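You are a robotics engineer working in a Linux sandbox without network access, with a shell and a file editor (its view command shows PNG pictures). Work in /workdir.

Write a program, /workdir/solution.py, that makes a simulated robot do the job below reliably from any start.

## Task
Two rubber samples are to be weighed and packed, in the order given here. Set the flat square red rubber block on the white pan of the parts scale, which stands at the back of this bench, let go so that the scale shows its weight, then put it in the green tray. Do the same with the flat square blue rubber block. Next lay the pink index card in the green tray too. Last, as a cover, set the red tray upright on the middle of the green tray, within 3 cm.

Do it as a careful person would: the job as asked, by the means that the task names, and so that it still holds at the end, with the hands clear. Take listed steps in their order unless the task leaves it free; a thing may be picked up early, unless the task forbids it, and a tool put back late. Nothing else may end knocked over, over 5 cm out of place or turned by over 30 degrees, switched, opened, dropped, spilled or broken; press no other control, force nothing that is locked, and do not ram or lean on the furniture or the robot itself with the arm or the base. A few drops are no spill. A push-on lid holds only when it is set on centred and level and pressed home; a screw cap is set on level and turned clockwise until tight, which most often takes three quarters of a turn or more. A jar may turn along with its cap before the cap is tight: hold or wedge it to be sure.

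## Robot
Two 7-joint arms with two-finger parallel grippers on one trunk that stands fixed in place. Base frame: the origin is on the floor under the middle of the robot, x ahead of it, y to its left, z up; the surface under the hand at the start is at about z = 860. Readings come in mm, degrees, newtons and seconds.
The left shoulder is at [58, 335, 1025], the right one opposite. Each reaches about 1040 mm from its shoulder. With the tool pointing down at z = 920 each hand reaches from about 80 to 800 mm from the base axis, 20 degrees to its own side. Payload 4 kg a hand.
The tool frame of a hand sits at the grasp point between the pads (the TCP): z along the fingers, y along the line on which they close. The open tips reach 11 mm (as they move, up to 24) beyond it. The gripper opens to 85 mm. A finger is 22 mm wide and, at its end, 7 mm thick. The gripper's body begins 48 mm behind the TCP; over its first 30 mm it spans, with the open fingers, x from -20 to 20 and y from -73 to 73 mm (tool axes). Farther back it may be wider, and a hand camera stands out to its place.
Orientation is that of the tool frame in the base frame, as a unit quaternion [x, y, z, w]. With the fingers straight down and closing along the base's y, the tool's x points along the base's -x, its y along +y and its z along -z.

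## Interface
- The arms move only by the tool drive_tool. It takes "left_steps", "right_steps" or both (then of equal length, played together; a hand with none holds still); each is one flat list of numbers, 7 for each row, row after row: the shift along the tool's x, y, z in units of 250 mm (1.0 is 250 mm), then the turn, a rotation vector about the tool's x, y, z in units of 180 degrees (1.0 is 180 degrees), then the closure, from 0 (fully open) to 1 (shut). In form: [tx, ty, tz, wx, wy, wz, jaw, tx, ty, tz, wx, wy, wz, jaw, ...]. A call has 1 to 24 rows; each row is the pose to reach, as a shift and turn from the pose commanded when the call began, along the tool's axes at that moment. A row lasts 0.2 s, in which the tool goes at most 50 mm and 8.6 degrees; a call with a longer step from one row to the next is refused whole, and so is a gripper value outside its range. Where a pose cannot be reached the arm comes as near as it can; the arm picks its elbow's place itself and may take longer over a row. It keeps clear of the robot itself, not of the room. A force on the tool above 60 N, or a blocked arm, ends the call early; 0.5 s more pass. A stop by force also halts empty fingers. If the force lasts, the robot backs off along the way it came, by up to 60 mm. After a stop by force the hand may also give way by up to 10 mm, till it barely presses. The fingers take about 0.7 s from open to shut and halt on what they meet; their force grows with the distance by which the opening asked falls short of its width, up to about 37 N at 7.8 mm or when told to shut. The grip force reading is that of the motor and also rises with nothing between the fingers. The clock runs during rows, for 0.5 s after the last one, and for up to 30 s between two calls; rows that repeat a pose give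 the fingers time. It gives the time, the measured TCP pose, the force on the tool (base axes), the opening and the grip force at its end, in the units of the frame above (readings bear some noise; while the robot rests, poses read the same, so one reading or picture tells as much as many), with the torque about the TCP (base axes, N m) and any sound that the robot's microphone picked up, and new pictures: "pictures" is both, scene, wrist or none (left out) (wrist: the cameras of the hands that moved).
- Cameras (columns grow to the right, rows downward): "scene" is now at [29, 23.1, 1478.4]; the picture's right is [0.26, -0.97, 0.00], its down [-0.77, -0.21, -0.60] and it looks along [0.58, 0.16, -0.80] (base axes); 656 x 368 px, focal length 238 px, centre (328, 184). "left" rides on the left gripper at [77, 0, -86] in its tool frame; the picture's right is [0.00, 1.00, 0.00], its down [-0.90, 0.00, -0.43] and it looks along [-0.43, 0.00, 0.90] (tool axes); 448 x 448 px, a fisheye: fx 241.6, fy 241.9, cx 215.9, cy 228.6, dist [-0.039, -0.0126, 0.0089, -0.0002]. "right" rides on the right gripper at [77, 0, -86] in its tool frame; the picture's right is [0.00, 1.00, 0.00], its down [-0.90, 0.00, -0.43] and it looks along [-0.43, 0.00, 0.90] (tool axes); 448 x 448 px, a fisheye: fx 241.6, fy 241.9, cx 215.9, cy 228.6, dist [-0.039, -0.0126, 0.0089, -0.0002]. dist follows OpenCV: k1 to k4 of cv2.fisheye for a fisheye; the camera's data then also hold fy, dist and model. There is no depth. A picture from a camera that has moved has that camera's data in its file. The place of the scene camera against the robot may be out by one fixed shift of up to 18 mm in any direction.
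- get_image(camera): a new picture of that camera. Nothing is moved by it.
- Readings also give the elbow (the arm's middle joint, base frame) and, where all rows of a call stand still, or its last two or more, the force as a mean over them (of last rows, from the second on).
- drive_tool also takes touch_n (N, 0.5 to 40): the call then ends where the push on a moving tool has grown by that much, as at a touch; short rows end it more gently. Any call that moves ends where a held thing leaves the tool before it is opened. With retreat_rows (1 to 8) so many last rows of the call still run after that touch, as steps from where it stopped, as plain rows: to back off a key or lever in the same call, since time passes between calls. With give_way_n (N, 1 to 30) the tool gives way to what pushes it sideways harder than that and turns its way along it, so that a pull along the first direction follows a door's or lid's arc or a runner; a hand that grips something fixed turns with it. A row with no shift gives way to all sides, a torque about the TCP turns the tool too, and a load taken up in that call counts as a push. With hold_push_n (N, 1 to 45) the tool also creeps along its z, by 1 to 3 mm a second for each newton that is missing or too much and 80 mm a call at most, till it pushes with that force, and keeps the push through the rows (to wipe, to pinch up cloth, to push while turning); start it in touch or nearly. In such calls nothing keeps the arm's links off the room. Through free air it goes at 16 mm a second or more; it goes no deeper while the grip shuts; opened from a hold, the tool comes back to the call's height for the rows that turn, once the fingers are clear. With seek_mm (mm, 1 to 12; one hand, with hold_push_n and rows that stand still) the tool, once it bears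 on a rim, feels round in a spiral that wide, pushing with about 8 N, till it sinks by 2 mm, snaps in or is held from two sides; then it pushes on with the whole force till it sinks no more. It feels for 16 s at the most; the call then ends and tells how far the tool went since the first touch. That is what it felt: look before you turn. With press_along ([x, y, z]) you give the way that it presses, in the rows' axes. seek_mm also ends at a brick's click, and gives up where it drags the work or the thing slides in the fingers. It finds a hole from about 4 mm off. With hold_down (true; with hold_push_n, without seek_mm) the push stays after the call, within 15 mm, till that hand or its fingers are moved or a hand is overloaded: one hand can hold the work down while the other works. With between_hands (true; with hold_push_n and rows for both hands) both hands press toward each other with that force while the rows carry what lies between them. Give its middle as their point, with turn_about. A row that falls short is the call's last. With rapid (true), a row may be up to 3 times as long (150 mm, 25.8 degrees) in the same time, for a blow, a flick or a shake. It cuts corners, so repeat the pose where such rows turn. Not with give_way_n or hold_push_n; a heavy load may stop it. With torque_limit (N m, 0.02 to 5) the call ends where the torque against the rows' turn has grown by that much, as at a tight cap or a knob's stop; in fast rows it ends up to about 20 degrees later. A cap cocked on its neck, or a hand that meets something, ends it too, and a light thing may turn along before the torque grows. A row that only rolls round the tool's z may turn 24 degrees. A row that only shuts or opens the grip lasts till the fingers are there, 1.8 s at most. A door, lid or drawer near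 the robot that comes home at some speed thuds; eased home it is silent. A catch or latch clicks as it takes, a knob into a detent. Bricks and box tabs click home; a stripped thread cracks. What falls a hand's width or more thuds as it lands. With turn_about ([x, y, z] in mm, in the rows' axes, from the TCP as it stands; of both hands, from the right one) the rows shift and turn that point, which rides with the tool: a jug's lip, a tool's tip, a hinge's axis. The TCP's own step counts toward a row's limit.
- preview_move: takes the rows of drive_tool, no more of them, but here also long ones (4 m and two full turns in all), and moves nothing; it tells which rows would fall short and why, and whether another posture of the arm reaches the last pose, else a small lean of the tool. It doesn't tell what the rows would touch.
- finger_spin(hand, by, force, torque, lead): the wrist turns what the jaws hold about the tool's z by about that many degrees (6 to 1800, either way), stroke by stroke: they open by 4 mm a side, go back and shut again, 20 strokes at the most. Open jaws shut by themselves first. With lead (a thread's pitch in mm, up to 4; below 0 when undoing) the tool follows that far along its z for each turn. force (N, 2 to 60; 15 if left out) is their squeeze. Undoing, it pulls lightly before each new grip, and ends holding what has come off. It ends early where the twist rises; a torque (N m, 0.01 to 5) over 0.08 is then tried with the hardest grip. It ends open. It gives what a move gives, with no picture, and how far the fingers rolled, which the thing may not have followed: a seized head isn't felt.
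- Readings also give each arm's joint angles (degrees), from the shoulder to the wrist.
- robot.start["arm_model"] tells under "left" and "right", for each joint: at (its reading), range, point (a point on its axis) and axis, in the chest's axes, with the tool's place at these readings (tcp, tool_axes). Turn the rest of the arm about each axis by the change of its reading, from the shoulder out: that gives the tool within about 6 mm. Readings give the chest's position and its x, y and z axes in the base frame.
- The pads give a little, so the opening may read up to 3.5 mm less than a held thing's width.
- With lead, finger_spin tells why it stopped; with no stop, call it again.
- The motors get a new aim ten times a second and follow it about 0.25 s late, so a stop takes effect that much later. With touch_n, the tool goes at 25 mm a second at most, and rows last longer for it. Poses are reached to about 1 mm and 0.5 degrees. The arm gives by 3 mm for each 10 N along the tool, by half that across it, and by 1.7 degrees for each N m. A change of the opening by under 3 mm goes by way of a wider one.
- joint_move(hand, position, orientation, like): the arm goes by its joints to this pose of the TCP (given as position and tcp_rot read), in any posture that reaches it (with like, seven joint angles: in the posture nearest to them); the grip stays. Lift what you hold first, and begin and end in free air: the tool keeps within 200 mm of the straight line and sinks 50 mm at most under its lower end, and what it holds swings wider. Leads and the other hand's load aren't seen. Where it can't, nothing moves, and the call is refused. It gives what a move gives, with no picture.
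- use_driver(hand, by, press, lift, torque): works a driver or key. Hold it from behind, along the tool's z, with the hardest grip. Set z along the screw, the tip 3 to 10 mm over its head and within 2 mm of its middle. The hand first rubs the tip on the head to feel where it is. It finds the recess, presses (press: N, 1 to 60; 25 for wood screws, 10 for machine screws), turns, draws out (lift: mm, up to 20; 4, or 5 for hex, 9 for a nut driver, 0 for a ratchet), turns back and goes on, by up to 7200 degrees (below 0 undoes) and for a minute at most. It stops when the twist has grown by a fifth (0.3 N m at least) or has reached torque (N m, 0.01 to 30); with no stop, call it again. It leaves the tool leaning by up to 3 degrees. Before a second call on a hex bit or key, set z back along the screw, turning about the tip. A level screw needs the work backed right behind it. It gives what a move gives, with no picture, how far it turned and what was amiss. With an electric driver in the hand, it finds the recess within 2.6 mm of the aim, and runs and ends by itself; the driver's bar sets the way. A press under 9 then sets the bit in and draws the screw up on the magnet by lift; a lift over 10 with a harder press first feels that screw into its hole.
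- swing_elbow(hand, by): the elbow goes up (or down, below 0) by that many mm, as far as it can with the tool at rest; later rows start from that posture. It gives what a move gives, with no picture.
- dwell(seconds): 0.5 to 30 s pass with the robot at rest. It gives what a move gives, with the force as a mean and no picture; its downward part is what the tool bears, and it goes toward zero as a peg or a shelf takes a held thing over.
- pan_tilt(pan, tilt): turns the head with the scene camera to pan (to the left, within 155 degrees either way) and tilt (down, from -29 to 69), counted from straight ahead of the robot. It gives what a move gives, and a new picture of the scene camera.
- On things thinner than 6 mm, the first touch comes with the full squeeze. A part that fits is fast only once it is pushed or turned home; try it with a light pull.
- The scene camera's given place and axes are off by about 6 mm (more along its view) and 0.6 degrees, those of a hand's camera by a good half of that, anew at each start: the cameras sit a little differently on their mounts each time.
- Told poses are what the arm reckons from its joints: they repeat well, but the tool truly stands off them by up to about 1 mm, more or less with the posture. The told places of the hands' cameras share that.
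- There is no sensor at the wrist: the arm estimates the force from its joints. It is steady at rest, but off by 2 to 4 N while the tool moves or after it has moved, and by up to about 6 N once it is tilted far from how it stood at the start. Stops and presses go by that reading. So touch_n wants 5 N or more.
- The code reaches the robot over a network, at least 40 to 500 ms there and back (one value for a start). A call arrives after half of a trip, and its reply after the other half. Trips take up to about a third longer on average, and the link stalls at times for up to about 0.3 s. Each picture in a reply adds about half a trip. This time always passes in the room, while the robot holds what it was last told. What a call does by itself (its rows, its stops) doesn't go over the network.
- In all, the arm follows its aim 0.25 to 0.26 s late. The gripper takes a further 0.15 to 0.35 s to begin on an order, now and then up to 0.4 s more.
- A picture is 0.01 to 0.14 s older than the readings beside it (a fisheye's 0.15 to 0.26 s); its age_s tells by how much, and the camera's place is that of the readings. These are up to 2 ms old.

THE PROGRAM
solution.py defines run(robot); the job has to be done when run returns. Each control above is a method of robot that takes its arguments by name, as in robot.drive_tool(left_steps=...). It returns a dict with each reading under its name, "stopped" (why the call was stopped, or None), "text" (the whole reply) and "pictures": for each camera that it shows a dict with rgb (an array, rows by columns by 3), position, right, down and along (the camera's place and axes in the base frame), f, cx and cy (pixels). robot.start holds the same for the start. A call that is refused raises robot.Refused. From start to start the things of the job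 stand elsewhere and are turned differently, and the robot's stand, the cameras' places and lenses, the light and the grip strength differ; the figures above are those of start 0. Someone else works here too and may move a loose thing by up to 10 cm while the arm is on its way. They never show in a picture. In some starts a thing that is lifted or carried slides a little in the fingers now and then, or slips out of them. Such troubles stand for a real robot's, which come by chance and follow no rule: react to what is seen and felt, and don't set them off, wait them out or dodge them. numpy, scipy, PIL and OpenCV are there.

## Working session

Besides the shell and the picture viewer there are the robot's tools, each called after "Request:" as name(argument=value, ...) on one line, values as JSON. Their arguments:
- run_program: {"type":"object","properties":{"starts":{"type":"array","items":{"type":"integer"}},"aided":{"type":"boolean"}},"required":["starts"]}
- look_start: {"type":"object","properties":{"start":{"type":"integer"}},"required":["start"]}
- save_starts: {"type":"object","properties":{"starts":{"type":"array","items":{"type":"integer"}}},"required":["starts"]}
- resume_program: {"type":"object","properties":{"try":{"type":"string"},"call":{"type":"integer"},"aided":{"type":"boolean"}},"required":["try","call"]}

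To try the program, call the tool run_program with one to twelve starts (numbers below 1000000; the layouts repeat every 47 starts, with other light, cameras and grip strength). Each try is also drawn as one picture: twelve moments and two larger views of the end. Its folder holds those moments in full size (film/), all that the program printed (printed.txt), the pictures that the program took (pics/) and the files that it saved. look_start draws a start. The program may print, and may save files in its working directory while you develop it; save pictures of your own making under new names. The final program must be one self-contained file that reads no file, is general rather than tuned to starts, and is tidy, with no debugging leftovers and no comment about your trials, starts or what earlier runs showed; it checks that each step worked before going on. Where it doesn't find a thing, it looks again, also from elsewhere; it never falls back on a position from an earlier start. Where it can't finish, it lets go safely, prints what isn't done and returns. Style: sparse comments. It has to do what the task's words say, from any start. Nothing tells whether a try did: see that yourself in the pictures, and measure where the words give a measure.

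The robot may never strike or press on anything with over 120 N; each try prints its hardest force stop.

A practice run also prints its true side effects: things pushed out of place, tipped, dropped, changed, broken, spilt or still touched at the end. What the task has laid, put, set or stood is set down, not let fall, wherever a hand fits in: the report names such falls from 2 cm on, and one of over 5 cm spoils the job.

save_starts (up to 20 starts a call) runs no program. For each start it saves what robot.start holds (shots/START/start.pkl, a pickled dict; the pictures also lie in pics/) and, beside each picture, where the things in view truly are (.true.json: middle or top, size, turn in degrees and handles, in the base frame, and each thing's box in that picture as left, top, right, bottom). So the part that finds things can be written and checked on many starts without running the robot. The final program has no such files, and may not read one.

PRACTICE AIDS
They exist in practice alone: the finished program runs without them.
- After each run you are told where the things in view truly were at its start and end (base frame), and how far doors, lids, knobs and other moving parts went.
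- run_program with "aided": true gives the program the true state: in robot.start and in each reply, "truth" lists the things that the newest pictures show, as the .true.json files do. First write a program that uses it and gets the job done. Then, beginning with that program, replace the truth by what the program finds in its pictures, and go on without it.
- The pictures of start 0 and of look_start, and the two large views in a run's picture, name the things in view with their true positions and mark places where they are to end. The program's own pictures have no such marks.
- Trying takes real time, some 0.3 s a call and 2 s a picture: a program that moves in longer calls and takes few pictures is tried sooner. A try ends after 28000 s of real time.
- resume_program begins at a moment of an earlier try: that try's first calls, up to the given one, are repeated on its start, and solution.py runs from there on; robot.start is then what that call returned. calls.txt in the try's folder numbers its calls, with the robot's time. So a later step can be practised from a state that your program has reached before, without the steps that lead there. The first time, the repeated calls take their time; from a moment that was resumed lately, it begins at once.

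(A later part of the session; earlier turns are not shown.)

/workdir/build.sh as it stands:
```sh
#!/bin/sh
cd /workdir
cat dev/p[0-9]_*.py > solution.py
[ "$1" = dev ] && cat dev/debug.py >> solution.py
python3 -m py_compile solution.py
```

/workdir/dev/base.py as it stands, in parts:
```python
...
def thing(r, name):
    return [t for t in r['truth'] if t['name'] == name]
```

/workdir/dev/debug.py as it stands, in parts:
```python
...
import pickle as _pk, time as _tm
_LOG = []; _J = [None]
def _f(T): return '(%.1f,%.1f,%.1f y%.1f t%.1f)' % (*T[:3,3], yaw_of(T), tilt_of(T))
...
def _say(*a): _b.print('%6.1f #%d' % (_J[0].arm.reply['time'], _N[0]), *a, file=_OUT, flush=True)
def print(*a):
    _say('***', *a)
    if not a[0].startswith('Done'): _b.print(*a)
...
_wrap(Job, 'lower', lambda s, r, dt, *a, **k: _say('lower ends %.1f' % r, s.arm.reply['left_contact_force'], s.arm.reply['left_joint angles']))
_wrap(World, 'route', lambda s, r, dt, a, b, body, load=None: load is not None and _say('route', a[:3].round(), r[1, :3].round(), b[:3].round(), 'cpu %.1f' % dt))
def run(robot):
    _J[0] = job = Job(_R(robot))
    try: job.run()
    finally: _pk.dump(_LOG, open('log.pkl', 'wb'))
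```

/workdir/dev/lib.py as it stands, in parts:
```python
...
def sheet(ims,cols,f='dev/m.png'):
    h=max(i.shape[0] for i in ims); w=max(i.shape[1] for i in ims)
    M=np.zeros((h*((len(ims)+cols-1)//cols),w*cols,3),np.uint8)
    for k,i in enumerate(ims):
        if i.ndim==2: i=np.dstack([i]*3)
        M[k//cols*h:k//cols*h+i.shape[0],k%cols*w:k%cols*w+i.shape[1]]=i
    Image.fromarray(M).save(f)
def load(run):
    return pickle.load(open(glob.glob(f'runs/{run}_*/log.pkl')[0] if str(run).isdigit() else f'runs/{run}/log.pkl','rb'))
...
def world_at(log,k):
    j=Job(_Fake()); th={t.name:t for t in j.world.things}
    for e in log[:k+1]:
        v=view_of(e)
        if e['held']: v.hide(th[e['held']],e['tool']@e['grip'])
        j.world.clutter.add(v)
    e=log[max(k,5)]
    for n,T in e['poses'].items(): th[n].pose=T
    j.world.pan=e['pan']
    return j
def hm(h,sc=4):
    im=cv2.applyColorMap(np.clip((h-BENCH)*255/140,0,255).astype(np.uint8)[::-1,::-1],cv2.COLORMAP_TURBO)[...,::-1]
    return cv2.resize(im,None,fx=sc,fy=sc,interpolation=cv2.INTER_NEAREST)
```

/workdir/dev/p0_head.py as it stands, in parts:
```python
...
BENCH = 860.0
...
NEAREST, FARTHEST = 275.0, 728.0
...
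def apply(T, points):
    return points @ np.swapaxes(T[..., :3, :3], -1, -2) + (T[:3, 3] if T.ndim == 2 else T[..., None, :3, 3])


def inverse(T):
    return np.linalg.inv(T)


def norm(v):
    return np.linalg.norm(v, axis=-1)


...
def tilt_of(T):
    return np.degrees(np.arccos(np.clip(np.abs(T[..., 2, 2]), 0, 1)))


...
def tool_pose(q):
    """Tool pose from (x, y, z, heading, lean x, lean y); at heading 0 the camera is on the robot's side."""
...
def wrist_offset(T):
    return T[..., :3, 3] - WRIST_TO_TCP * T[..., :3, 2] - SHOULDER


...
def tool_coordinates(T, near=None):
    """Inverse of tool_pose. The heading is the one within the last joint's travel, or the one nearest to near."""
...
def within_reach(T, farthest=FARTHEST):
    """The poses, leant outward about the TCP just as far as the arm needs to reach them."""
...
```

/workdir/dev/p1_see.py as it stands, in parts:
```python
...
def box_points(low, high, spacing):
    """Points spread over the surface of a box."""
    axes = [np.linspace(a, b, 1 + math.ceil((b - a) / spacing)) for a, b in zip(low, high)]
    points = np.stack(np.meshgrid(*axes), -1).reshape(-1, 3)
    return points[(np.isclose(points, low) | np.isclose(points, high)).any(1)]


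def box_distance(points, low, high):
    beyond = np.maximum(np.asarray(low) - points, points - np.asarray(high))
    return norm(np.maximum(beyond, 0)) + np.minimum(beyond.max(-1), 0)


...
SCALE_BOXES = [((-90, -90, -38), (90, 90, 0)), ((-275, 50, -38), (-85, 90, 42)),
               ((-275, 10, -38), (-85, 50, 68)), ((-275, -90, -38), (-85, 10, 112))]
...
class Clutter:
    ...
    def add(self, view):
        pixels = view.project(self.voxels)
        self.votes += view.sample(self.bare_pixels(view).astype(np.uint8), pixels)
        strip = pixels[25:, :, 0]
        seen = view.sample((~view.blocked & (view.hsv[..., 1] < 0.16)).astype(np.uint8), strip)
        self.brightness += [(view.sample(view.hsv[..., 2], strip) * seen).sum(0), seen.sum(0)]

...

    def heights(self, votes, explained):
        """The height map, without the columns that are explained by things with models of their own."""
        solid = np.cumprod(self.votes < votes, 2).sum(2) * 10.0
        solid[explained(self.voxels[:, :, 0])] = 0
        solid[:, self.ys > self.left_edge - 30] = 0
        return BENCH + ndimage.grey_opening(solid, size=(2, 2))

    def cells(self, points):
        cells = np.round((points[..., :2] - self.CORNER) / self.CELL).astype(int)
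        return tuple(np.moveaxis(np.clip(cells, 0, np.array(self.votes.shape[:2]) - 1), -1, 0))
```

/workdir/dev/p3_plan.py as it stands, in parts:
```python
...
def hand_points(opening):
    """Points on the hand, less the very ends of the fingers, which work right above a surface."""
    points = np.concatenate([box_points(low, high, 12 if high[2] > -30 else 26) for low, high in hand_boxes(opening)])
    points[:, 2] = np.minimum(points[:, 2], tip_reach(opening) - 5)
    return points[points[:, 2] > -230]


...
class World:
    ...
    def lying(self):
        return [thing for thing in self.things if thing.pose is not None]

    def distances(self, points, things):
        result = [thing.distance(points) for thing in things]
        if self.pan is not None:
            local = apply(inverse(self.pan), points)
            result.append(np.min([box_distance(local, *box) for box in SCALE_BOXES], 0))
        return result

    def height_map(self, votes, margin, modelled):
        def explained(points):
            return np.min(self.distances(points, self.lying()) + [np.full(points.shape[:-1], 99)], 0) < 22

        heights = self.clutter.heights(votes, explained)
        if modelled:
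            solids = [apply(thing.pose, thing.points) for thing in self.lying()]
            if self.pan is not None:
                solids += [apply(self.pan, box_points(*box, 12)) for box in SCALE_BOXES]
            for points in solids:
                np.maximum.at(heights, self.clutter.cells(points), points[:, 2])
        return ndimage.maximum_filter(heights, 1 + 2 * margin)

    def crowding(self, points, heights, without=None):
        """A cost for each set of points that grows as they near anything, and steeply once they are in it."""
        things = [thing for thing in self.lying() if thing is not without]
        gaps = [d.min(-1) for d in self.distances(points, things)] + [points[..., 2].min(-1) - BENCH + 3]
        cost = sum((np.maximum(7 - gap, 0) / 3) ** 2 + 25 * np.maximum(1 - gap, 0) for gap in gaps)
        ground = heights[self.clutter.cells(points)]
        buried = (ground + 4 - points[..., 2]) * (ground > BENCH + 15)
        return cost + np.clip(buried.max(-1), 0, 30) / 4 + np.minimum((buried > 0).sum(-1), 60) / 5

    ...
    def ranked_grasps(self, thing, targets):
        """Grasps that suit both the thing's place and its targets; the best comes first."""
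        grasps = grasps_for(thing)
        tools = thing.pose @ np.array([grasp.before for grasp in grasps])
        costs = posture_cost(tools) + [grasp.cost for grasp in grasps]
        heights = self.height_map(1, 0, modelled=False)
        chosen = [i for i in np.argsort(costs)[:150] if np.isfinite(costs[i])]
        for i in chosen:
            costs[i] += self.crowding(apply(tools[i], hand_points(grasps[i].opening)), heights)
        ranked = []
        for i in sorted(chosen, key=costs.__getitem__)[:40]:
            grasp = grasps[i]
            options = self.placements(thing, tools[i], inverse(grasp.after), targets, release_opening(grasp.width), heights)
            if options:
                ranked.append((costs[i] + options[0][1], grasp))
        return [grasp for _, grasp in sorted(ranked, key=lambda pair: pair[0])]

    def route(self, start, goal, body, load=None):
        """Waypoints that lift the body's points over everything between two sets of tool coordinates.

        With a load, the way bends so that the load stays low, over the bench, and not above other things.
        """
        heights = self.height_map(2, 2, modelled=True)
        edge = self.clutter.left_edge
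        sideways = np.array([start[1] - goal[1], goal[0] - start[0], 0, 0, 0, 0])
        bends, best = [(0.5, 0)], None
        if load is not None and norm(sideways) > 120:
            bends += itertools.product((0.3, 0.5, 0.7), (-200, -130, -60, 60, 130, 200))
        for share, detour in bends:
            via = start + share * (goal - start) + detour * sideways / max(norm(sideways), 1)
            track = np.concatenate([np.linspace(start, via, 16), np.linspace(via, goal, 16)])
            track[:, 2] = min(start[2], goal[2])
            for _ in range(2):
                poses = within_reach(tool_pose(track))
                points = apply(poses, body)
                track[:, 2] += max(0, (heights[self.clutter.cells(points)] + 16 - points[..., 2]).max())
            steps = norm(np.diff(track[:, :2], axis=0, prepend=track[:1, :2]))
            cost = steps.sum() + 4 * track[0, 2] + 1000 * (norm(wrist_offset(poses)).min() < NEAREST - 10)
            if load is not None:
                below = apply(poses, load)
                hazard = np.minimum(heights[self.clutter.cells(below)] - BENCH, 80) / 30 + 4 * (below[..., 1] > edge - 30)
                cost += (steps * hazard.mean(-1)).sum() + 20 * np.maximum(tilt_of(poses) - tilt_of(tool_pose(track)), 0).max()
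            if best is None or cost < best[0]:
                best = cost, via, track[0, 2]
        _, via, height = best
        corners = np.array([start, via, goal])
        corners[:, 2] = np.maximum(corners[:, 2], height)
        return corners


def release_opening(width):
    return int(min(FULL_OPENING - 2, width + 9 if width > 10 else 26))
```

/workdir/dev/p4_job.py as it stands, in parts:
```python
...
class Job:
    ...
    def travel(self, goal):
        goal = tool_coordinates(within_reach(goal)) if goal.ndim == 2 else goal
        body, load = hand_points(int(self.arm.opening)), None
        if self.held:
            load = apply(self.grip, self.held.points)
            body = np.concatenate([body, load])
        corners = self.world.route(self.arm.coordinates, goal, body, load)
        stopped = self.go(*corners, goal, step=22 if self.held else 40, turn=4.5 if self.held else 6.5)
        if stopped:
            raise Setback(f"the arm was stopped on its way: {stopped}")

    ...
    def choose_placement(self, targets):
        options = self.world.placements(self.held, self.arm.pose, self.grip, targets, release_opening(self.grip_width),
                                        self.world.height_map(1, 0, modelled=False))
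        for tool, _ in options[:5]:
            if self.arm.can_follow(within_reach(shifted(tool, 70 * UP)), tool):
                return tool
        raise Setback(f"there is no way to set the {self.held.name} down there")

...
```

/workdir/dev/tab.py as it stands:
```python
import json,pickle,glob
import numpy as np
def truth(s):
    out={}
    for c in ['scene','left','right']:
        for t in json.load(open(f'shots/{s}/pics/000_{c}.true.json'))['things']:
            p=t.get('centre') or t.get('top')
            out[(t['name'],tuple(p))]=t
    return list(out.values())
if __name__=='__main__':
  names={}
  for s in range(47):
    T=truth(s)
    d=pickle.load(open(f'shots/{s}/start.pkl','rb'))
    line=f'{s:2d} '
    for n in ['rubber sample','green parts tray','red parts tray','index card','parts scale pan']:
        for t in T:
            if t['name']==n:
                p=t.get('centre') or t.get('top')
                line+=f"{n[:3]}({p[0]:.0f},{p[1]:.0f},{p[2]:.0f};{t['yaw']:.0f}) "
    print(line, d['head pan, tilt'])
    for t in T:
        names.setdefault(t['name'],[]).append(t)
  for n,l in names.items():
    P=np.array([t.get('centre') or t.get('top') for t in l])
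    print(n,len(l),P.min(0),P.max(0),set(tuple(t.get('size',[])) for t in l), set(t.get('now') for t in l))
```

View /workdir/dev/m.png

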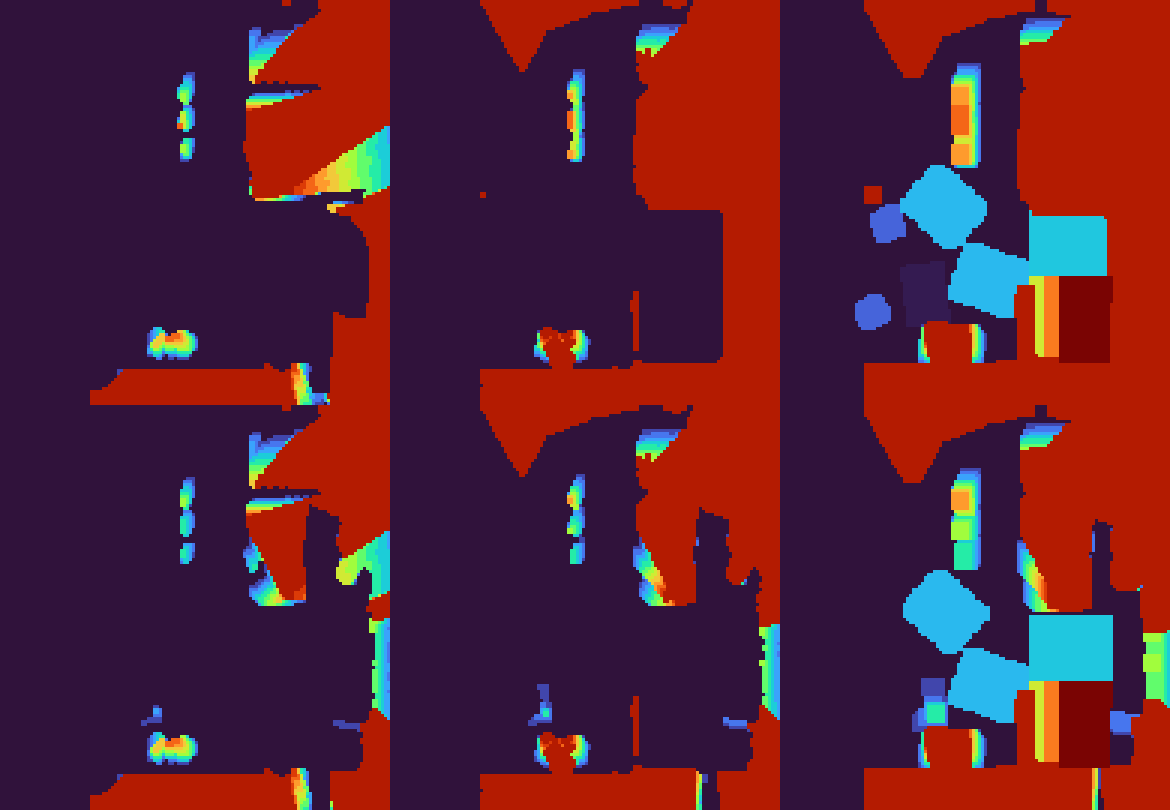

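```bash
cd /workdir && python3 - <<'E'
p='dev/p3_plan.py'; s=open(p).read()
a=s.index("    def route(self"); b=s.index("def release_opening")
s=s[:a]+'''    def route(self, start, goal, body, load=None):
        """Tool coordinates that take the body's points from start to goal, just above everything on the way.

        The way bends, and the turn comes early or late, so that a load stays low and over bare bench.
        """
        heights = self.height_map(2, modelled=True)
        hazards = self.hazard_map()
        sideways = np.array([start[1] - goal[1], goal[0] - start[0]])
        detours = (0, -50, 50, -110, 110, -190, 190) if norm(sideways) > 120 else (0,)
        spread = np.linspace(0, 1, 2 + int(max(norm(sideways) / 22, norm(goal[3:] - start[3:]) / 5)))[:, None]
        ways = []
        for first, second, turning in itertools.product(detours, detours, (1, 0.5, 2)):
            if load is None and (first != second or turning != 1):
                continue
            track = start + spread * (goal - start)
            track[:, 3:] = start[3:] + spread ** turning * (goal - start)[3:]
            bulge = 6.75 * spread * (1 - spread) * (first * (1 - spread) + second * spread) * 0.6
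            track[:, :2] += bulge * sideways / max(norm(sideways), 1)
            poses = within_reach(tool_pose(track))
            steps = norm(np.diff(track[:, :2], axis=0, prepend=track[:1, :2]))
            cost = steps.sum() + 1000 * (norm(wrist_offset(poses)).min() < NEAREST - 10) \\
                + 10 * np.maximum(tilt_of(poses) - tilt_of(tool_pose(track)), 0).max() + 15 * (turning != 1)
            if load is not None:
                cost += (steps + 5) @ hazards[self.clutter.cells(apply(poses, load))].mean(-1)
            ways.append((cost, track, steps))
        best = None
        for cost, track, steps in sorted(ways, key=lambda way: way[0])[:25]:
            track[:, 2] = min(start[2], goal[2])
            for _ in range(2):
                points = apply(within_reach(tool_pose(track)), body)
                track[:, 2] += np.maximum(heights[self.clutter.cells(points)] + 14 - points[..., 2], 0).max(-1)
            apart = np.abs(np.arange(len(track))[:, None] - np.arange(len(track)))
            floor = np.concatenate([[max(start[2], track[0, 2])], track[1:-1, 2], [max(goal[2], track[-1, 2])]])
            track[:, 2] = (floor - 14 * np.maximum(apart - 1, 0)).max(1)
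            cost += (steps + 5) @ (track[:, 2] - BENCH) / (150 if load is None else 30)
            if best is None or cost < best[0]:
                best = cost, track
        return best[1]


'''+s[b:]
s=s.replace('''    def height_map(self, votes, margin, modelled):''','''    def height_map(self, margin=0, modelled=False):''')
s=s.replace("self.clutter.heights(votes, explained)","self.clutter.heights(explained)")
s=s.replace("self.height_map(1, 0, modelled=False)","self.height_map()")
s=s.replace('''    def crowding(self''','''    def hazard_map(self):
        """How much harm a thing would do, or come to, if it fell at each spot."""
        hazards = np.minimum(self.height_map(2, modelled=True) - BENCH, 45) / 15 + (self.height_map(4) > BENCH + 20) * 5
        hazards[:, self.clutter.ys > self.clutter.left_edge - 45] = 10
        if self.pan is not None:
            local = apply(inverse(self.pan), self.clutter.voxels[:, :, 0])
            hazards[box_distance(local, *SCALE_BOXES[0]) < 10] = 1
            hazards[np.min([box_distance(local, *box) for box in SCALE_BOXES[1:]], 0) < 35] = 10
        return ndimage.uniform_filter(hazards, 3)

    def crowding(self''')
open(p,'w').write(s)
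p='dev/p1_see.py'; s=open(p).read()
s=s.replace("def heights(self, votes, explained):","def heights(self, explained):").replace("np.cumprod(self.votes < votes, 2)","np.cumprod(self.votes == 0, 2)")
open(p,'w').write(s)
p='dev/p4_job.py'; s=open(p).read()
s=s.replace("self.world.height_map(1, 0, modelled=False)","self.world.height_map()")
s=s.replace("step=22 if self.held else 40, turn=4.5 if self.held else 6.5)","step=30 if self.held else 40, turn=6.5)")
open(p,'w').write(s)
p='dev/debug.py'; s=open(p).read()
s=s.replace("_say('route', a[:3].round(), r[1, :3].round(), b[:3].round(), 'cpu %.1f' % dt))","(_say('route', a[:4].round(), r[len(r)//2, :3].round(), b[:4].round(), 'top %.0f cpu %.1f' % (r[:,2].max(), dt)), _ROUTES.append((len(_LOG), r, load))))")
s=s.replace("_LOG = [];","_LOG = []; _ROUTES = [];").replace("finally: _pk.dump(_LOG, open('log.pkl', 'wb'))","finally: _pk.dump(_LOG, open('log.pkl', 'wb')); _pk.dump(_ROUTES, open('routes.pkl', 'wb'))")
open(p,'w').write(s)
E
cat > dev/t6.py <<'E'
exec(open('dev/lib.py').read())
log=load(sys.argv[1]); ims=[]
for k,e in enumerate(log[:-1]):
    if e['held'] and log[k+1]['held'] and norm(e['tool'][:2,3]-log[k+1]['tool'][:2,3])>60:
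        j=world_at(log,k); th={t.name:t for t in j.world.things}[e['held']]
        load_=apply(e['grip'],th.points); body=np.concatenate([hand_points(int(e['opening'])),load_])
        t0=time.time(); r=j.world.route(tool_coordinates(e['tool']),tool_coordinates(log[k+1]['tool']),body,load_)
        P=apply(within_reach(tool_pose(r)),load_)
        print(th.name,'%.1fs'%(time.time()-t0),(P[...,2].min(-1)-BENCH).round().astype(int),r[[0,-1],3])
        im=hm(j.world.height_map(0,True),3).copy()
        px=lambda p:(int((130-.5-(p[1]+520)/8)*3),int((135-.5-(p[0]-80)/8)*3))
        for p in P[::3]:
            cv2.polylines(im,[cv2.convexHull(np.array([px(q) for q in p],np.int32))],True,(255,255,255),1)
        ims.append(im)
sheet(ims,3)
E
./build.sh dev && python3 dev/t6.py 008
```

```text
red block 0.1s [ 54  54  54  54  54  49  49  49  49  49  49  49  49  49  35  38  52  52  52  63  76  90 104 104] [201.65 129.55]
red block 0.2s [103 103  89  75  64  63  63  63  63  63  63  63  63  63  63  63  64  64  64  64  65] [128.88 227.47]
blue block 0.2s [ 64  64  64  64  55  40  29  29  29  34  48  49  49  49  49  48  48  48  47  52  52  61  75  89 103 103] [212.29 129.49]
blue block 0.2s [103 103  88  74  63  63  63  63  63  63  63  63  63  63  63  63  63  63  64  64  64  64] [129.39 228.5 ]
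index card 0.1s [44 44 44 44 49 49 49 49 49 49 62 76 76] [187.57 227.8 ]
red tray 0.2s [134 134 134 134 134 134 134 134 134 134 134 134 134 120 106  92  78  63  49  51  65  65] [125.08 227.65]
```

View /workdir/dev/m.png

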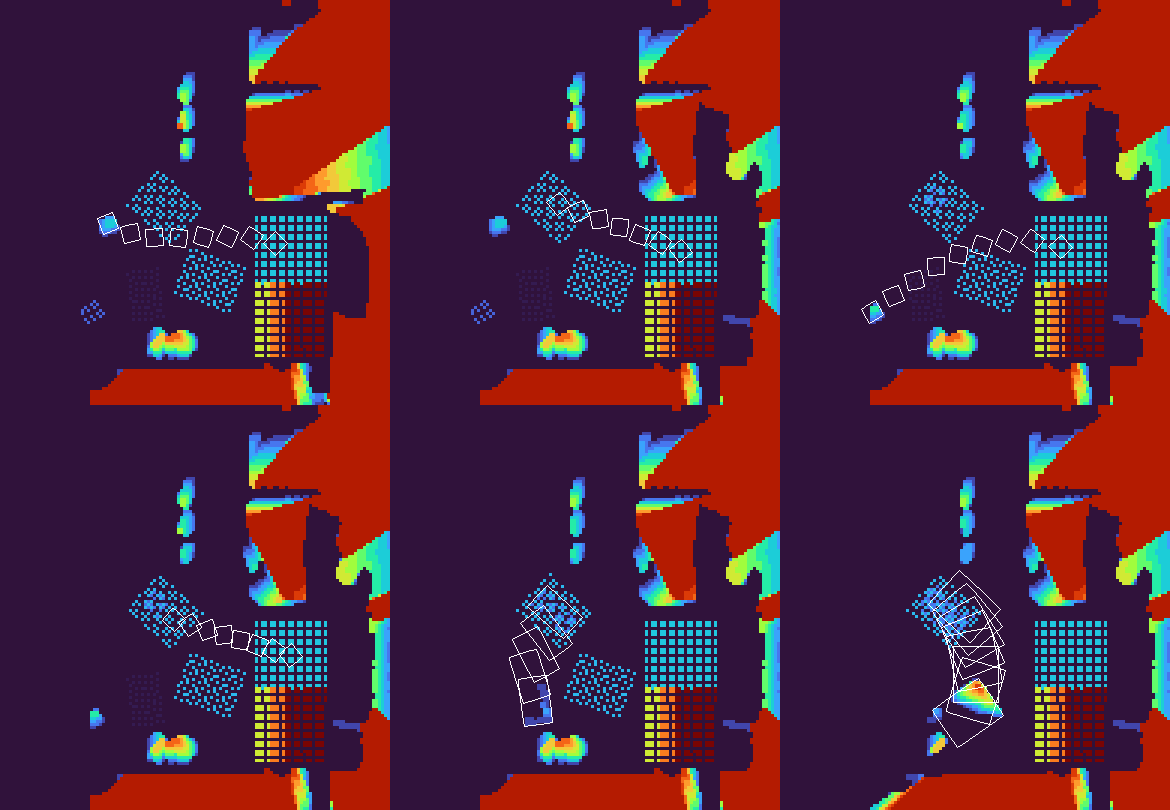

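```bash
cd /workdir && python3 - <<'E'
p='dev/p3_plan.py'; s=open(p).read()
a=s.index("    def height_map(self"); b=s.index("    def hazard_map")
s=s[:a]+'''    def height_map(self, margin=0, modelled=False):
        """Heights of the clutter, widened by margin cells, with or without the things that have models."""
        ground = self.clutter.voxels[:, :, 0]
        for distance in self.distances(ground, self.lying()):
            self.clutter.votes[distance < 22] += 1
        heights = ndimage.maximum_filter(self.clutter.heights(), 1 + 2 * margin)
        if not modelled:
            return heights
        solids = [apply(thing.pose, box_points(thing.low, thing.high, 8)) for thing in self.lying()]
        if self.pan is not None:
            solids += [apply(self.pan, box_points(*box, 8)) for box in SCALE_BOXES]
        tops = np.zeros(heights.shape)
        for points in solids:
            np.maximum.at(tops, self.clutter.cells(points), points[:, 2])
        return np.maximum(heights, ndimage.maximum_filter(tops, 3))

'''+s[b:]
s=s.replace('''        for distance in self.distances(ground, self.lying()):
            self.clutter.votes[distance < 22] += 1
''','''        for distance in self.distances(ground, self.lying()):
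            self.clutter.votes[ndimage.binary_fill_holes(distance < 22)] += 1
''')
open(p,'w').write(s)
p='dev/p1_see.py'; s=open(p).read()
s=s.replace('''    def heights(self, explained):
        """The height map, without the columns that are explained by things with models of their own."""
''','''    def heights(self):
''').replace('''        solid[explained(self.voxels[:, :, 0])] = 0
''','')
open(p,'w').write(s)
p='dev/lib.py'; s=open(p).read()
s=s.replace("""        j.world.clutter.add(v)
""","""        j.world.clutter.add(v)
        for n,T in e['poses'].items(): th[n].pose=T
        j.world.height_map()
""").replace(",6,3)",",6,4)")
open(p,'w').write(s)
E
./build.sh dev && python3 dev/t6.py 008
```

```text
red block 0.2s [29 29 29 29 29 35 49 49 49 49 49 49 49 48 48 48 52 52 52 52 52 56 70 70] [201.65 129.55]
red block 0.1s [68 68 64 64 64 63 63 63 63 63 63 63 63 63 63 63 64 64 64 64 65] [128.88 227.47]
blue block 0.1s [30 30 30 29 29 29 29 29 29 29 35 49 49 49 49 49 35 29 29 38 52 52 52 54 68 69] [212.29 129.49]
blue block 0.2s [68 67 64 64 63 63 63 63 63 63 63 63 63 63 63 63 63 63 64 64 64 64] [129.39 228.5 ]
index card 0.1s [26 26 26 26 35 49 49 49 49 49 62 76 76] [187.57 227.8 ]
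red tray 0.3s [29 29 29 29 29 29 30 30 30 30 35 49 49 49 49 49 49 49 49 52 66 65] [125.08 227.65]
```

Request:
run_program(starts=[0,13,19,41,44,18], aided=true)

```text
start 0: the program ran to its end; ended at 298 s after 160 calls; force stops 0; side effects: none; picture: runs/009_start0/film.png
truly, at the start (base frame, mm): rubber sample middle [976.0, 216.0, 868.0], turned 55.0 degrees; parts scale pan top [535.0, -255.0, 898.0], turned 180.0 degrees; green parts tray middle [649.0, 95.0, 877.0], turned 3.0 degrees; rubber sample middle [400.0, 292.0, 868.0], turned 9.0 degrees; index card middle [554.0, 255.0, 861.0], turned -8.0 degrees; red parts tray middle [493.0, -74.0, 877.0], turned -88.0 degrees; parts scale power switch middle [408.0, -188.0, 927.0], turned to 44.0 degrees (shut 0.0, open 44.0); parts scale tare button middle [355.0, -189.0, 917.0], slid to -0.0 (shut 0.0, open 3.0); parts scale hold button middle [302.0, -189.0, 917.0], slid to -0.0 (shut 0.0, open 3.0); parts scale load cell middle [535.0, -255.0, 895.0], slid to 0.0 (shut -1.0, open 4.0); rubber stamp middle [290.0, 100.0, 899.0], turned 180.0 degrees; nose cone middle [290.0, 0.0, 897.0], turned 177.0 degrees; parts scale cord middle [345.0, -414.0, 874.0]; servo tester pulse dial middle [743.0, -186.0, 921.0], turned to 0.0 degrees (shut 0.0, open 100.0); parts scale plug middle [335.0, -496.0, 960.0], turned 180.0 degrees; servo tester middle [820.0, -230.0, 920.0], turned 180.0 degrees
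truly, at the end (base frame, mm): parts scale pan top [535.0, -255.0, 898.0], turned 180.0 degrees; green parts tray middle [649.0, 95.0, 877.0], turned 3.0 degrees; red parts tray middle [650.0, 95.0, 912.0], turned 3.0 degrees; parts scale plug middle [335.0, -496.0, 960.0], turned 180.0 degrees; servo middle [810.0, -10.0, 878.0], turned 175.0 degrees; servo tester pulse dial middle [743.0, -186.0, 921.0], turned to 0.0 degrees (shut 0.0, open 100.0); servo middle [890.0, -10.0, 878.0], turned -173.0 degrees; servo tester power switch middle [823.0, -180.0, 920.0], turned to -0.0 degrees (shut 0.0, open 44.0); parts scale cord middle [345.0, -414.0, 874.0]; servo tester middle [820.0, -230.0, 920.0], turned 180.0 degrees; parts scale load cell middle [535.0, -255.0, 895.0], slid to -0.0 (shut -1.0, open 4.0); servo middle [970.0, -10.0, 878.0], turned -178.0 degrees; parts scale tare button middle [355.0, -189.0, 917.0], slid to -0.0 (shut 0.0, open 3.0); nose cone middle [290.0, 0.0, 897.0], turned 177.0 degrees; rubber stamp middle [290.0, 100.0, 899.0], turned 180.0 degrees
truly, parts that move: parts scale power switch turns from 0 (shut) to 44 (open) degrees: 44 at the start, 44 to 44 on the way, 44 at the end; parts scale tare button slides from 0 (shut) to 3 (open) mm: -0 at the start, -0 to -0 on the way, -0 at the end; parts scale hold button slides from 0 (shut) to 3 (open) mm: -0 at the start, -0 to -0 on the way, -0 at the end; parts scale load cell slides from -1 (shut) to 4 (open) mm: 0 at the start, 0 to 0.2 on the way, -0 at the end; servo tester pulse dial turns from 0 (shut) to 100 (open) degrees: 0 at the start, 0 to 0 on the way, 0 at the end; servo tester power switch turns from 0 (shut) to 44 (open) degrees: -0 at the start, -0 to -0 on the way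, -0 at the end; hardness tester zero button slides from 0 (shut) to 3 (open) mm: -0 at the start, -0 to -0 on the way, -0 at the end; servo tester pointer turns from -50 (shut) to 50 (open) degrees: 0 at the start, 0 to 0 on the way, 0 at the end

start 13: the program ran to its end; ended at 346 s after 179 calls; force stops 0; side effects: none; picture: runs/009_start13/film.png
truly, at the start (base frame, mm): rubber sample middle [672.0, 226.0, 868.0], turned 34.0 degrees; parts scale pan top [485.0, -255.0, 898.0], turned 180.0 degrees; green parts tray middle [678.0, 71.0, 877.0], turned 140.0 degrees; rubber sample middle [195.0, 184.0, 868.0], turned -40.0 degrees; index card middle [326.0, 224.0, 861.0], turned -112.0 degrees; red parts tray middle [375.0, -85.0, 877.0], turned 173.0 degrees; parts scale power switch middle [358.0, -188.0, 927.0], turned to 44.0 degrees (shut 0.0, open 44.0); parts scale tare button middle [305.0, -189.0, 917.0], slid to -0.0 (shut 0.0, open 3.0); parts scale load cell middle [485.0, -255.0, 895.0], slid to 0.0 (shut -1.0, open 4.0); parts scale hold button middle [252.0, -189.0, 917.0], slid to -0.0 (shut 0.0, open 3.0); servo tester pulse dial middle [693.0, -186.0, 921.0], turned to 0.0 degrees (shut 0.0, open 100.0); nose cone middle [186.0, -40.0, 897.0], turned 177.0 degrees; parts scale cord middle [295.0, -414.0, 874.0]; rubber stamp middle [240.0, 100.0, 899.0], turned 180.0 degrees; parts scale plug middle [285.0, -496.0, 960.0], turned 180.0 degrees; servo middle [706.0, -50.0, 878.0], turned 175.0 degrees
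truly, at the end (base frame, mm): parts scale pan top [485.0, -255.0, 898.0], turned 180.0 degrees; green parts tray middle [678.0, 70.0, 877.0], turned 140.0 degrees; red parts tray middle [678.0, 70.0, 912.0], turned 139.0 degrees; parts scale plug middle [285.0, -496.0, 960.0], turned 180.0 degrees; servo middle [706.0, -50.0, 878.0], turned 175.0 degrees; servo middle [786.0, -50.0, 878.0], turned -173.0 degrees; servo middle [866.0, -50.0, 878.0], turned -178.0 degrees; servo tester power switch middle [773.0, -180.0, 920.0], turned to -0.0 degrees (shut 0.0, open 44.0); servo tester pulse dial middle [693.0, -186.0, 921.0], turned to 0.0 degrees (shut 0.0, open 100.0); parts scale cord middle [295.0, -414.0, 874.0]; servo tester middle [770.0, -230.0, 920.0], turned 180.0 degrees
truly, parts that move: parts scale power switch turns from 0 (shut) to 44 (open) degrees: 44 at the start, 44 to 44 on the way, 44 at the end; parts scale tare button slides from 0 (shut) to 3 (open) mm: -0 at the start, -0 to -0 on the way, -0 at the end; parts scale load cell slides from -1 (shut) to 4 (open) mm: 0 at the start, 0 to 0.2 on the way, -0 at the end; parts scale hold button slides from 0 (shut) to 3 (open) mm: -0 at the start, -0 to -0 on the way, -0 at the end; servo tester pulse dial turns from 0 (shut) to 100 (open) degrees: 0 at the start, 0 to 0 on the way, 0 at the end; servo tester power switch turns from 0 (shut) to 44 (open) degrees: -0 at the start, -0 to -0 on the way, -0 at the end; hardness tester zero button slides from 0 (shut) to 3 (open) mm: -0 at the start, -0 to -0 on the way, -0 at the end; hardness tester ram slides from 0 (shut) to 46 (open) mm: 0 at the start, 0 to 0 on the way, 0 at the end
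Setback: the index card slipped out of the fingers.

start 19: the program ran to its end; ended at 442 s after 187 calls; force stops 0; side effects: none; picture: runs/009_start19/film.png
truly, at the start (base frame, mm): rubber sample middle [647.0, 242.0, 868.0], turned -86.0 degrees; parts scale pan top [485.0, -255.0, 898.0], turned 180.0 degrees; green parts tray middle [592.0, 85.0, 877.0], turned 39.0 degrees; rubber sample middle [258.0, 240.0, 868.0], turned -133.0 degrees; index card middle [460.0, 259.0, 861.0], turned -57.0 degrees; red parts tray middle [372.0, 16.0, 877.0], turned -67.0 degrees; parts scale power switch middle [358.0, -188.0, 927.0], turned to 44.0 degrees (shut 0.0, open 44.0); parts scale tare button middle [305.0, -189.0, 917.0], slid to -0.0 (shut 0.0, open 3.0); parts scale load cell middle [485.0, -255.0, 895.0], slid to 0.0 (shut -1.0, open 4.0); parts scale hold button middle [252.0, -189.0, 917.0], slid to -0.0 (shut 0.0, open 3.0); nose cone middle [240.0, -81.0, 897.0], turned 177.0 degrees; servo tester pulse dial middle [693.0, -186.0, 921.0], turned to 0.0 degrees (shut 0.0, open 100.0); rubber stamp middle [240.0, 100.0, 899.0], turned 180.0 degrees; servo tester power switch middle [773.0, -180.0, 920.0], turned to -0.0 degrees (shut 0.0, open 44.0); servo middle [760.0, -91.0, 878.0], turned 175.0 degrees; servo tester middle [770.0, -230.0, 920.0], turned 180.0 degrees
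truly, at the end (base frame, mm): rubber sample middle [617.0, 105.0, 872.0], turned -51.0 degrees; parts scale pan top [485.0, -255.0, 898.0], turned 180.0 degrees; green parts tray middle [592.0, 85.0, 877.0], turned 39.0 degrees; rubber sample middle [566.0, 65.0, 872.0], turned 39.0 degrees; index card middle [460.0, 259.0, 861.0], turned -57.0 degrees; red parts tray middle [372.0, 16.0, 877.0], turned -67.0 degrees; parts scale plug middle [285.0, -496.0, 960.0], turned 180.0 degrees; servo middle [760.0, -91.0, 878.0], turned 175.0 degrees; servo middle [840.0, -91.0, 878.0], turned -173.0 degrees; servo middle [920.0, -91.0, 878.0], turned -178.0 degrees; servo tester power switch middle [773.0, -180.0, 920.0], turned to -0.0 degrees (shut 0.0, open 44.0); parts scale cord middle [295.0, -414.0, 874.0]; servo tester pulse dial middle [693.0, -186.0, 921.0], turned to 0.0 degrees (shut 0.0, open 100.0); servo tester middle [770.0, -230.0, 920.0], turned 180.0 degrees; hardness tester zero button middle [972.0, -178.0, 877.0], slid to -0.0 (shut 0.0, open 3.0); hardness tester ram middle [1015.0, -215.0, 1015.0], slid to 0.0 (shut 0.0, open 46.0)
truly, parts that move: parts scale power switch turns from 0 (shut) to 44 (open) degrees: 44 at the start, 44 to 44 on the way, 44 at the end; parts scale tare button slides from 0 (shut) to 3 (open) mm: -0 at the start, -0 to -0 on the way, -0 at the end; parts scale load cell slides from -1 (shut) to 4 (open) mm: 0 at the start, 0 to 0.3 on the way, -0 at the end; parts scale hold button slides from 0 (shut) to 3 (open) mm: -0 at the start, -0 to -0 on the way, -0 at the end; servo tester pulse dial turns from 0 (shut) to 100 (open) degrees: 0 at the start, 0 to 0 on the way, 0 at the end; servo tester power switch turns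 from 0 (shut) to 44 (open) degrees: -0 at the start, -0 to -0 on the way, -0 at the end; hardness tester zero button slides from 0 (shut) to 3 (open) mm: -0 at the start, -0 to -0 on the way, -0 at the end; hardness tester ram slides from 0 (shut) to 46 (open) mm: 0 at the start, 0 to 0 on the way, 0 at the end
Setback: the index card is not to be seen.
Setback: the index card is not to be seen.
Setback: the index card is not to be seen.
Setback: the index card is not to be seen.
Setback: the index card is not to be seen.
Setback: the index card is not to be seen.
Not done: lay the index card in the green tray; set the red tray on the green tray

start 41: the program ran to its end; ended at 298 s after 149 calls; force stops 0; side effects: index card was let fall 3 cm into its place; picture: runs/009_start41/film.png
truly, at the start (base frame, mm): rubber sample middle [570.0, 202.0, 868.0], turned -133.0 degrees; parts scale pan top [485.0, -255.0, 898.0], turned 180.0 degrees; green parts tray middle [749.0, 91.0, 877.0], turned -111.0 degrees; rubber sample middle [193.0, 170.0, 868.0], turned 19.0 degrees; index card middle [387.0, 153.0, 861.0], turned -101.0 degrees; red parts tray middle [413.0, 4.0, 877.0], turned -77.0 degrees; parts scale power switch middle [358.0, -188.0, 927.0], turned to 44.0 degrees (shut 0.0, open 44.0); parts scale tare button middle [305.0, -189.0, 917.0], slid to -0.0 (shut 0.0, open 3.0); parts scale hold button middle [252.0, -189.0, 917.0], slid to -0.0 (shut 0.0, open 3.0); nose cone middle [240.0, -72.0, 897.0], turned 177.0 degrees; rubber stamp middle [240.0, 100.0, 899.0], turned 180.0 degrees; parts scale load cell middle [485.0, -255.0, 895.0], slid to 0.0 (shut -1.0, open 4.0); servo tester pulse dial middle [693.0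, -186.0, 921.0], turned to 0.0 degrees (shut 0.0, open 100.0); parts scale cord middle [295.0, -414.0, 874.0]; parts scale plug middle [285.0, -496.0, 960.0], turned 180.0 degrees
truly, at the end (base frame, mm): rubber sample middle [759.0, 115.0, 872.0], turned -110.0 degrees; parts scale pan top [485.0, -255.0, 898.0], turned 180.0 degrees; green parts tray middle [749.0, 91.0, 877.0], turned -111.0 degrees; rubber sample middle [737.0, 60.0, 872.0], turned 84.0 degrees; index card middle [766.0, 85.0, 881.0], turned -111.0 degrees; red parts tray middle [413.0, 4.0, 877.0], turned -77.0 degrees; parts scale plug middle [285.0, -496.0, 960.0], turned 180.0 degrees; rubber stamp middle [240.0, 100.0, 899.0], turned 180.0 degrees; parts scale cord middle [295.0, -414.0, 874.0]; nose cone middle [240.0, -72.0, 897.0], turned 177.0 degrees; parts scale tare button middle [305.0, -189.0, 917.0], slid to -0.0 (shut 0.0, open 3.0); parts scale hold button middle [252.0, -189.0, 917.0], slid to -0.0 (shut 0.0, open 3.0)
truly, parts that move: parts scale power switch turns from 0 (shut) to 44 (open) degrees: 44 at the start, 44 to 44 on the way, 44 at the end; parts scale tare button slides from 0 (shut) to 3 (open) mm: -0 at the start, -0 to -0 on the way, -0 at the end; parts scale hold button slides from 0 (shut) to 3 (open) mm: -0 at the start, -0 to -0 on the way, -0 at the end; parts scale load cell slides from -1 (shut) to 4 (open) mm: 0 at the start, 0 to 0.2 on the way, -0 at the end; servo tester pulse dial turns from 0 (shut) to 100 (open) degrees: 0 at the start, 0 to 0 on the way, 0 at the end; servo tester power switch turns from 0 (shut) to 44 (open) degrees: -0 at the start, -0 to -0 on the way, -0 at the end; hardness tester zero button slides from 0 (shut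) to 3 (open) mm: -0 at the start, -0 to -0 on the way, -0 at the end; hardness tester ram slides from 0 (shut) to 46 (open) mm: 0 at the start, 0 to 0 on the way, 0 at the end
Setback: the index card slipped out of the fingers.
Setback: no grasp on the index card is in reach.
Setback: no grasp on the index card is in reach.
Setback: no grasp on the index card is in reach.
Setback: no grasp on the index card is in reach.
Setback: no grasp on the index card is in reach.
Not done: lay the index card in the green tray; set the red tray on the green tray

start 44: the program ran to its end; ended at 294 s after 159 calls; force stops 0; side effects: none; picture: runs/009_start44/film.png
truly, at the start (base frame, mm): rubber sample middle [973.0, 190.0, 868.0], turned 34.0 degrees; parts scale pan top [535.0, -305.0, 898.0], turned 180.0 degrees; green parts tray middle [626.0, 99.0, 877.0], turned 163.0 degrees; rubber sample middle [370.0, 153.0, 868.0], turned 25.0 degrees; index card middle [500.0, 237.0, 861.0], turned 180.0 degrees; red parts tray middle [577.0, -96.0, 877.0], turned -9.0 degrees; parts scale power switch middle [408.0, -238.0, 927.0], turned to 44.0 degrees (shut 0.0, open 44.0); parts scale tare button middle [355.0, -239.0, 917.0], slid to -0.0 (shut 0.0, open 3.0); parts scale hold button middle [302.0, -239.0, 917.0], slid to -0.0 (shut 0.0, open 3.0); parts scale load cell middle [535.0, -305.0, 895.0], slid to 0.0 (shut -1.0, open 4.0); nose cone middle [290.0, -23.0, 897.0], turned 177.0 degrees; rubber stamp middle [290.0, 50.0, 899.0], turned 180.0 degrees; servo tester pulse dial middle [743.0, -236.0, 921.0], turned to 0.0 degrees (shut 0.0, open 100.0); parts scale cord middle [345.0, -464.0, 874.0]; parts scale plug middle [335.0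, -546.0, 960.0], turned 180.0 degrees; preparation bench spare motor drawer middle [530.0, 85.0, 693.0], slid to 0.0 (shut 0.0, open 328.0)
truly, at the end (base frame, mm): parts scale pan top [535.0, -305.0, 898.0], turned 180.0 degrees; green parts tray middle [627.0, 98.0, 877.0], turned 163.0 degrees; red parts tray middle [626.0, 98.0, 912.0], turned -17.0 degrees; parts scale plug middle [335.0, -546.0, 960.0], turned 180.0 degrees; servo middle [810.0, -33.0, 878.0], turned 175.0 degrees; parts scale cord middle [345.0, -464.0, 874.0]; servo middle [890.0, -33.0, 878.0], turned -173.0 degrees; rubber stamp middle [290.0, 50.0, 899.0], turned 180.0 degrees; servo middle [970.0, -33.0, 878.0], turned -178.0 degrees; servo tester pulse dial middle [743.0, -236.0, 921.0], turned to 0.0 degrees (shut 0.0, open 100.0); nose cone middle [290.0, -23.0, 897.0], turned 177.0 degrees; parts scale hold button middle [302.0, -239.0, 917.0], slid to -0.0 (shut 0.0, open 3.0); parts scale tare button middle [355.0, -239.0, 917.0], slid to -0.0 (shut 0.0, open 3.0)
truly, parts that move: parts scale power switch turns from 0 (shut) to 44 (open) degrees: 44 at the start, 44 to 44 on the way, 44 at the end; parts scale tare button slides from 0 (shut) to 3 (open) mm: -0 at the start, -0 to -0 on the way, -0 at the end; parts scale hold button slides from 0 (shut) to 3 (open) mm: -0 at the start, -0 to -0 on the way, -0 at the end; parts scale load cell slides from -1 (shut) to 4 (open) mm: 0 at the start, 0 to 0.2 on the way, -0 at the end; servo tester pulse dial turns from 0 (shut) to 100 (open) degrees: 0 at the start, 0 to 0 on the way, 0 at the end; preparation bench spare motor drawer slides from 0 (shut) to 328 (open) mm: 0 at the start, 0 to 0 on the way, 0 at the end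; servo tester power switch turns from 0 (shut) to 44 (open) degrees: -0 at the start, -0 to -0 on the way, -0 at the end; hardness tester zero button slides from 0 (shut) to 3 (open) mm: -0 at the start, -0 to -0 on the way, -0 at the end

start 18: the program ran to its end; ended at 288 s after 176 calls; force stops 0; side effects: none; picture: runs/009_start18/film.png
truly, at the start (base frame, mm): rubber sample middle [794.0, 63.0, 868.0], turned 3.0 degrees; parts scale pan top [535.0, -305.0, 898.0], turned 180.0 degrees; green parts tray middle [612.0, 11.0, 877.0], turned 177.0 degrees; rubber sample middle [355.0, 113.0, 868.0], turned -104.0 degrees; index card middle [533.0, 146.0, 861.0], turned -141.0 degrees; red parts tray middle [431.0, -31.0, 877.0], turned 168.0 degrees; parts scale power switch middle [408.0, -238.0, 927.0], turned to 44.0 degrees (shut 0.0, open 44.0); parts scale tare button middle [355.0, -239.0, 917.0], slid to -0.0 (shut 0.0, open 3.0); parts scale hold button middle [302.0, -239.0, 917.0], slid to -0.0 (shut 0.0, open 3.0); nose cone middle [290.0, -130.0, 897.0], turned 177.0 degrees; rubber stamp middle [290.0, 50.0, 899.0], turned 180.0 degrees; parts scale load cell middle [535.0, -305.0, 895.0], slid to 0.0 (shut -1.0, open 4.0); parts scale cord middle [345.0, -464.0, 874.0]; parts scale plug middle [335.0, -546.0, 960.0], turned 180.0 degrees
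truly, at the end (base frame, mm): parts scale pan top [535.0, -305.0, 898.0], turned 180.0 degrees; green parts tray middle [612.0, 11.0, 877.0], turned 177.0 degrees; red parts tray middle [612.0, 11.0, 912.0], turned 177.0 degrees; parts scale plug middle [335.0, -546.0, 960.0], turned 180.0 degrees; parts scale cord middle [345.0, -464.0, 874.0]; servo middle [810.0, -140.0, 878.0], turned 175.0 degrees; servo tester pulse dial middle [743.0, -236.0, 921.0], turned to 0.0 degrees (shut 0.0, open 100.0); rubber stamp middle [290.0, 50.0, 899.0], turned 180.0 degrees; servo tester power switch middle [823.0, -230.0, 920.0], turned to -0.0 degrees (shut 0.0, open 44.0); parts scale power switch middle [408.0, -238.0, 927.0], turned to 44.0 degrees (shut 0.0, open 44.0); servo middle [890.0, -140.0, 878.0], turned -173.0 degrees; parts scale load cell middle [535.0, -305.0, 895.0], slid to -0.0 (shut -1.0, open 4.0); nose cone middle [290.0, -130.0, 897.0], turned 177.0 degrees; parts scale tare button middle [355.0, -239.0, 917.0], slid to -0.0 (shut 0.0, open 3.0); parts scale hold button middle [302.0, -239.0, 917.0], slid to -0.0 (shut 0.0, open 3.0); servo tester middle [820.0, -280.0, 920.0], turned 180.0 degrees
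truly, parts that move: parts scale power switch turns from 0 (shut) to 44 (open) degrees: 44 at the start, 44 to 44 on the way, 44 at the end; parts scale tare button slides from 0 (shut) to 3 (open) mm: -0 at the start, -0 to -0 on the way, -0 at the end; parts scale hold button slides from 0 (shut) to 3 (open) mm: -0 at the start, -0 to -0 on the way, -0 at the end; parts scale load cell slides from -1 (shut) to 4 (open) mm: 0 at the start, 0 to 0.2 on the way, -0 at the end; servo tester pulse dial turns from 0 (shut) to 100 (open) degrees: 0 at the start, 0 to 0 on the way, 0 at the end; servo tester power switch turns from 0 (shut) to 44 (open) degrees: -0 at the start, -0 to -0 on the way, -0 at the end; hardness tester zero button slides from 0 (shut) to 3 (open) mm: -0 at the start, -0 to -0 on the way, -0 at the end; servo tester pointer turns from -50 (shut) to 50 (open) degrees: 0 at the start, 0 to 0 on the way, 0 at the end
Setback: the red block slipped out of the fingers.
```

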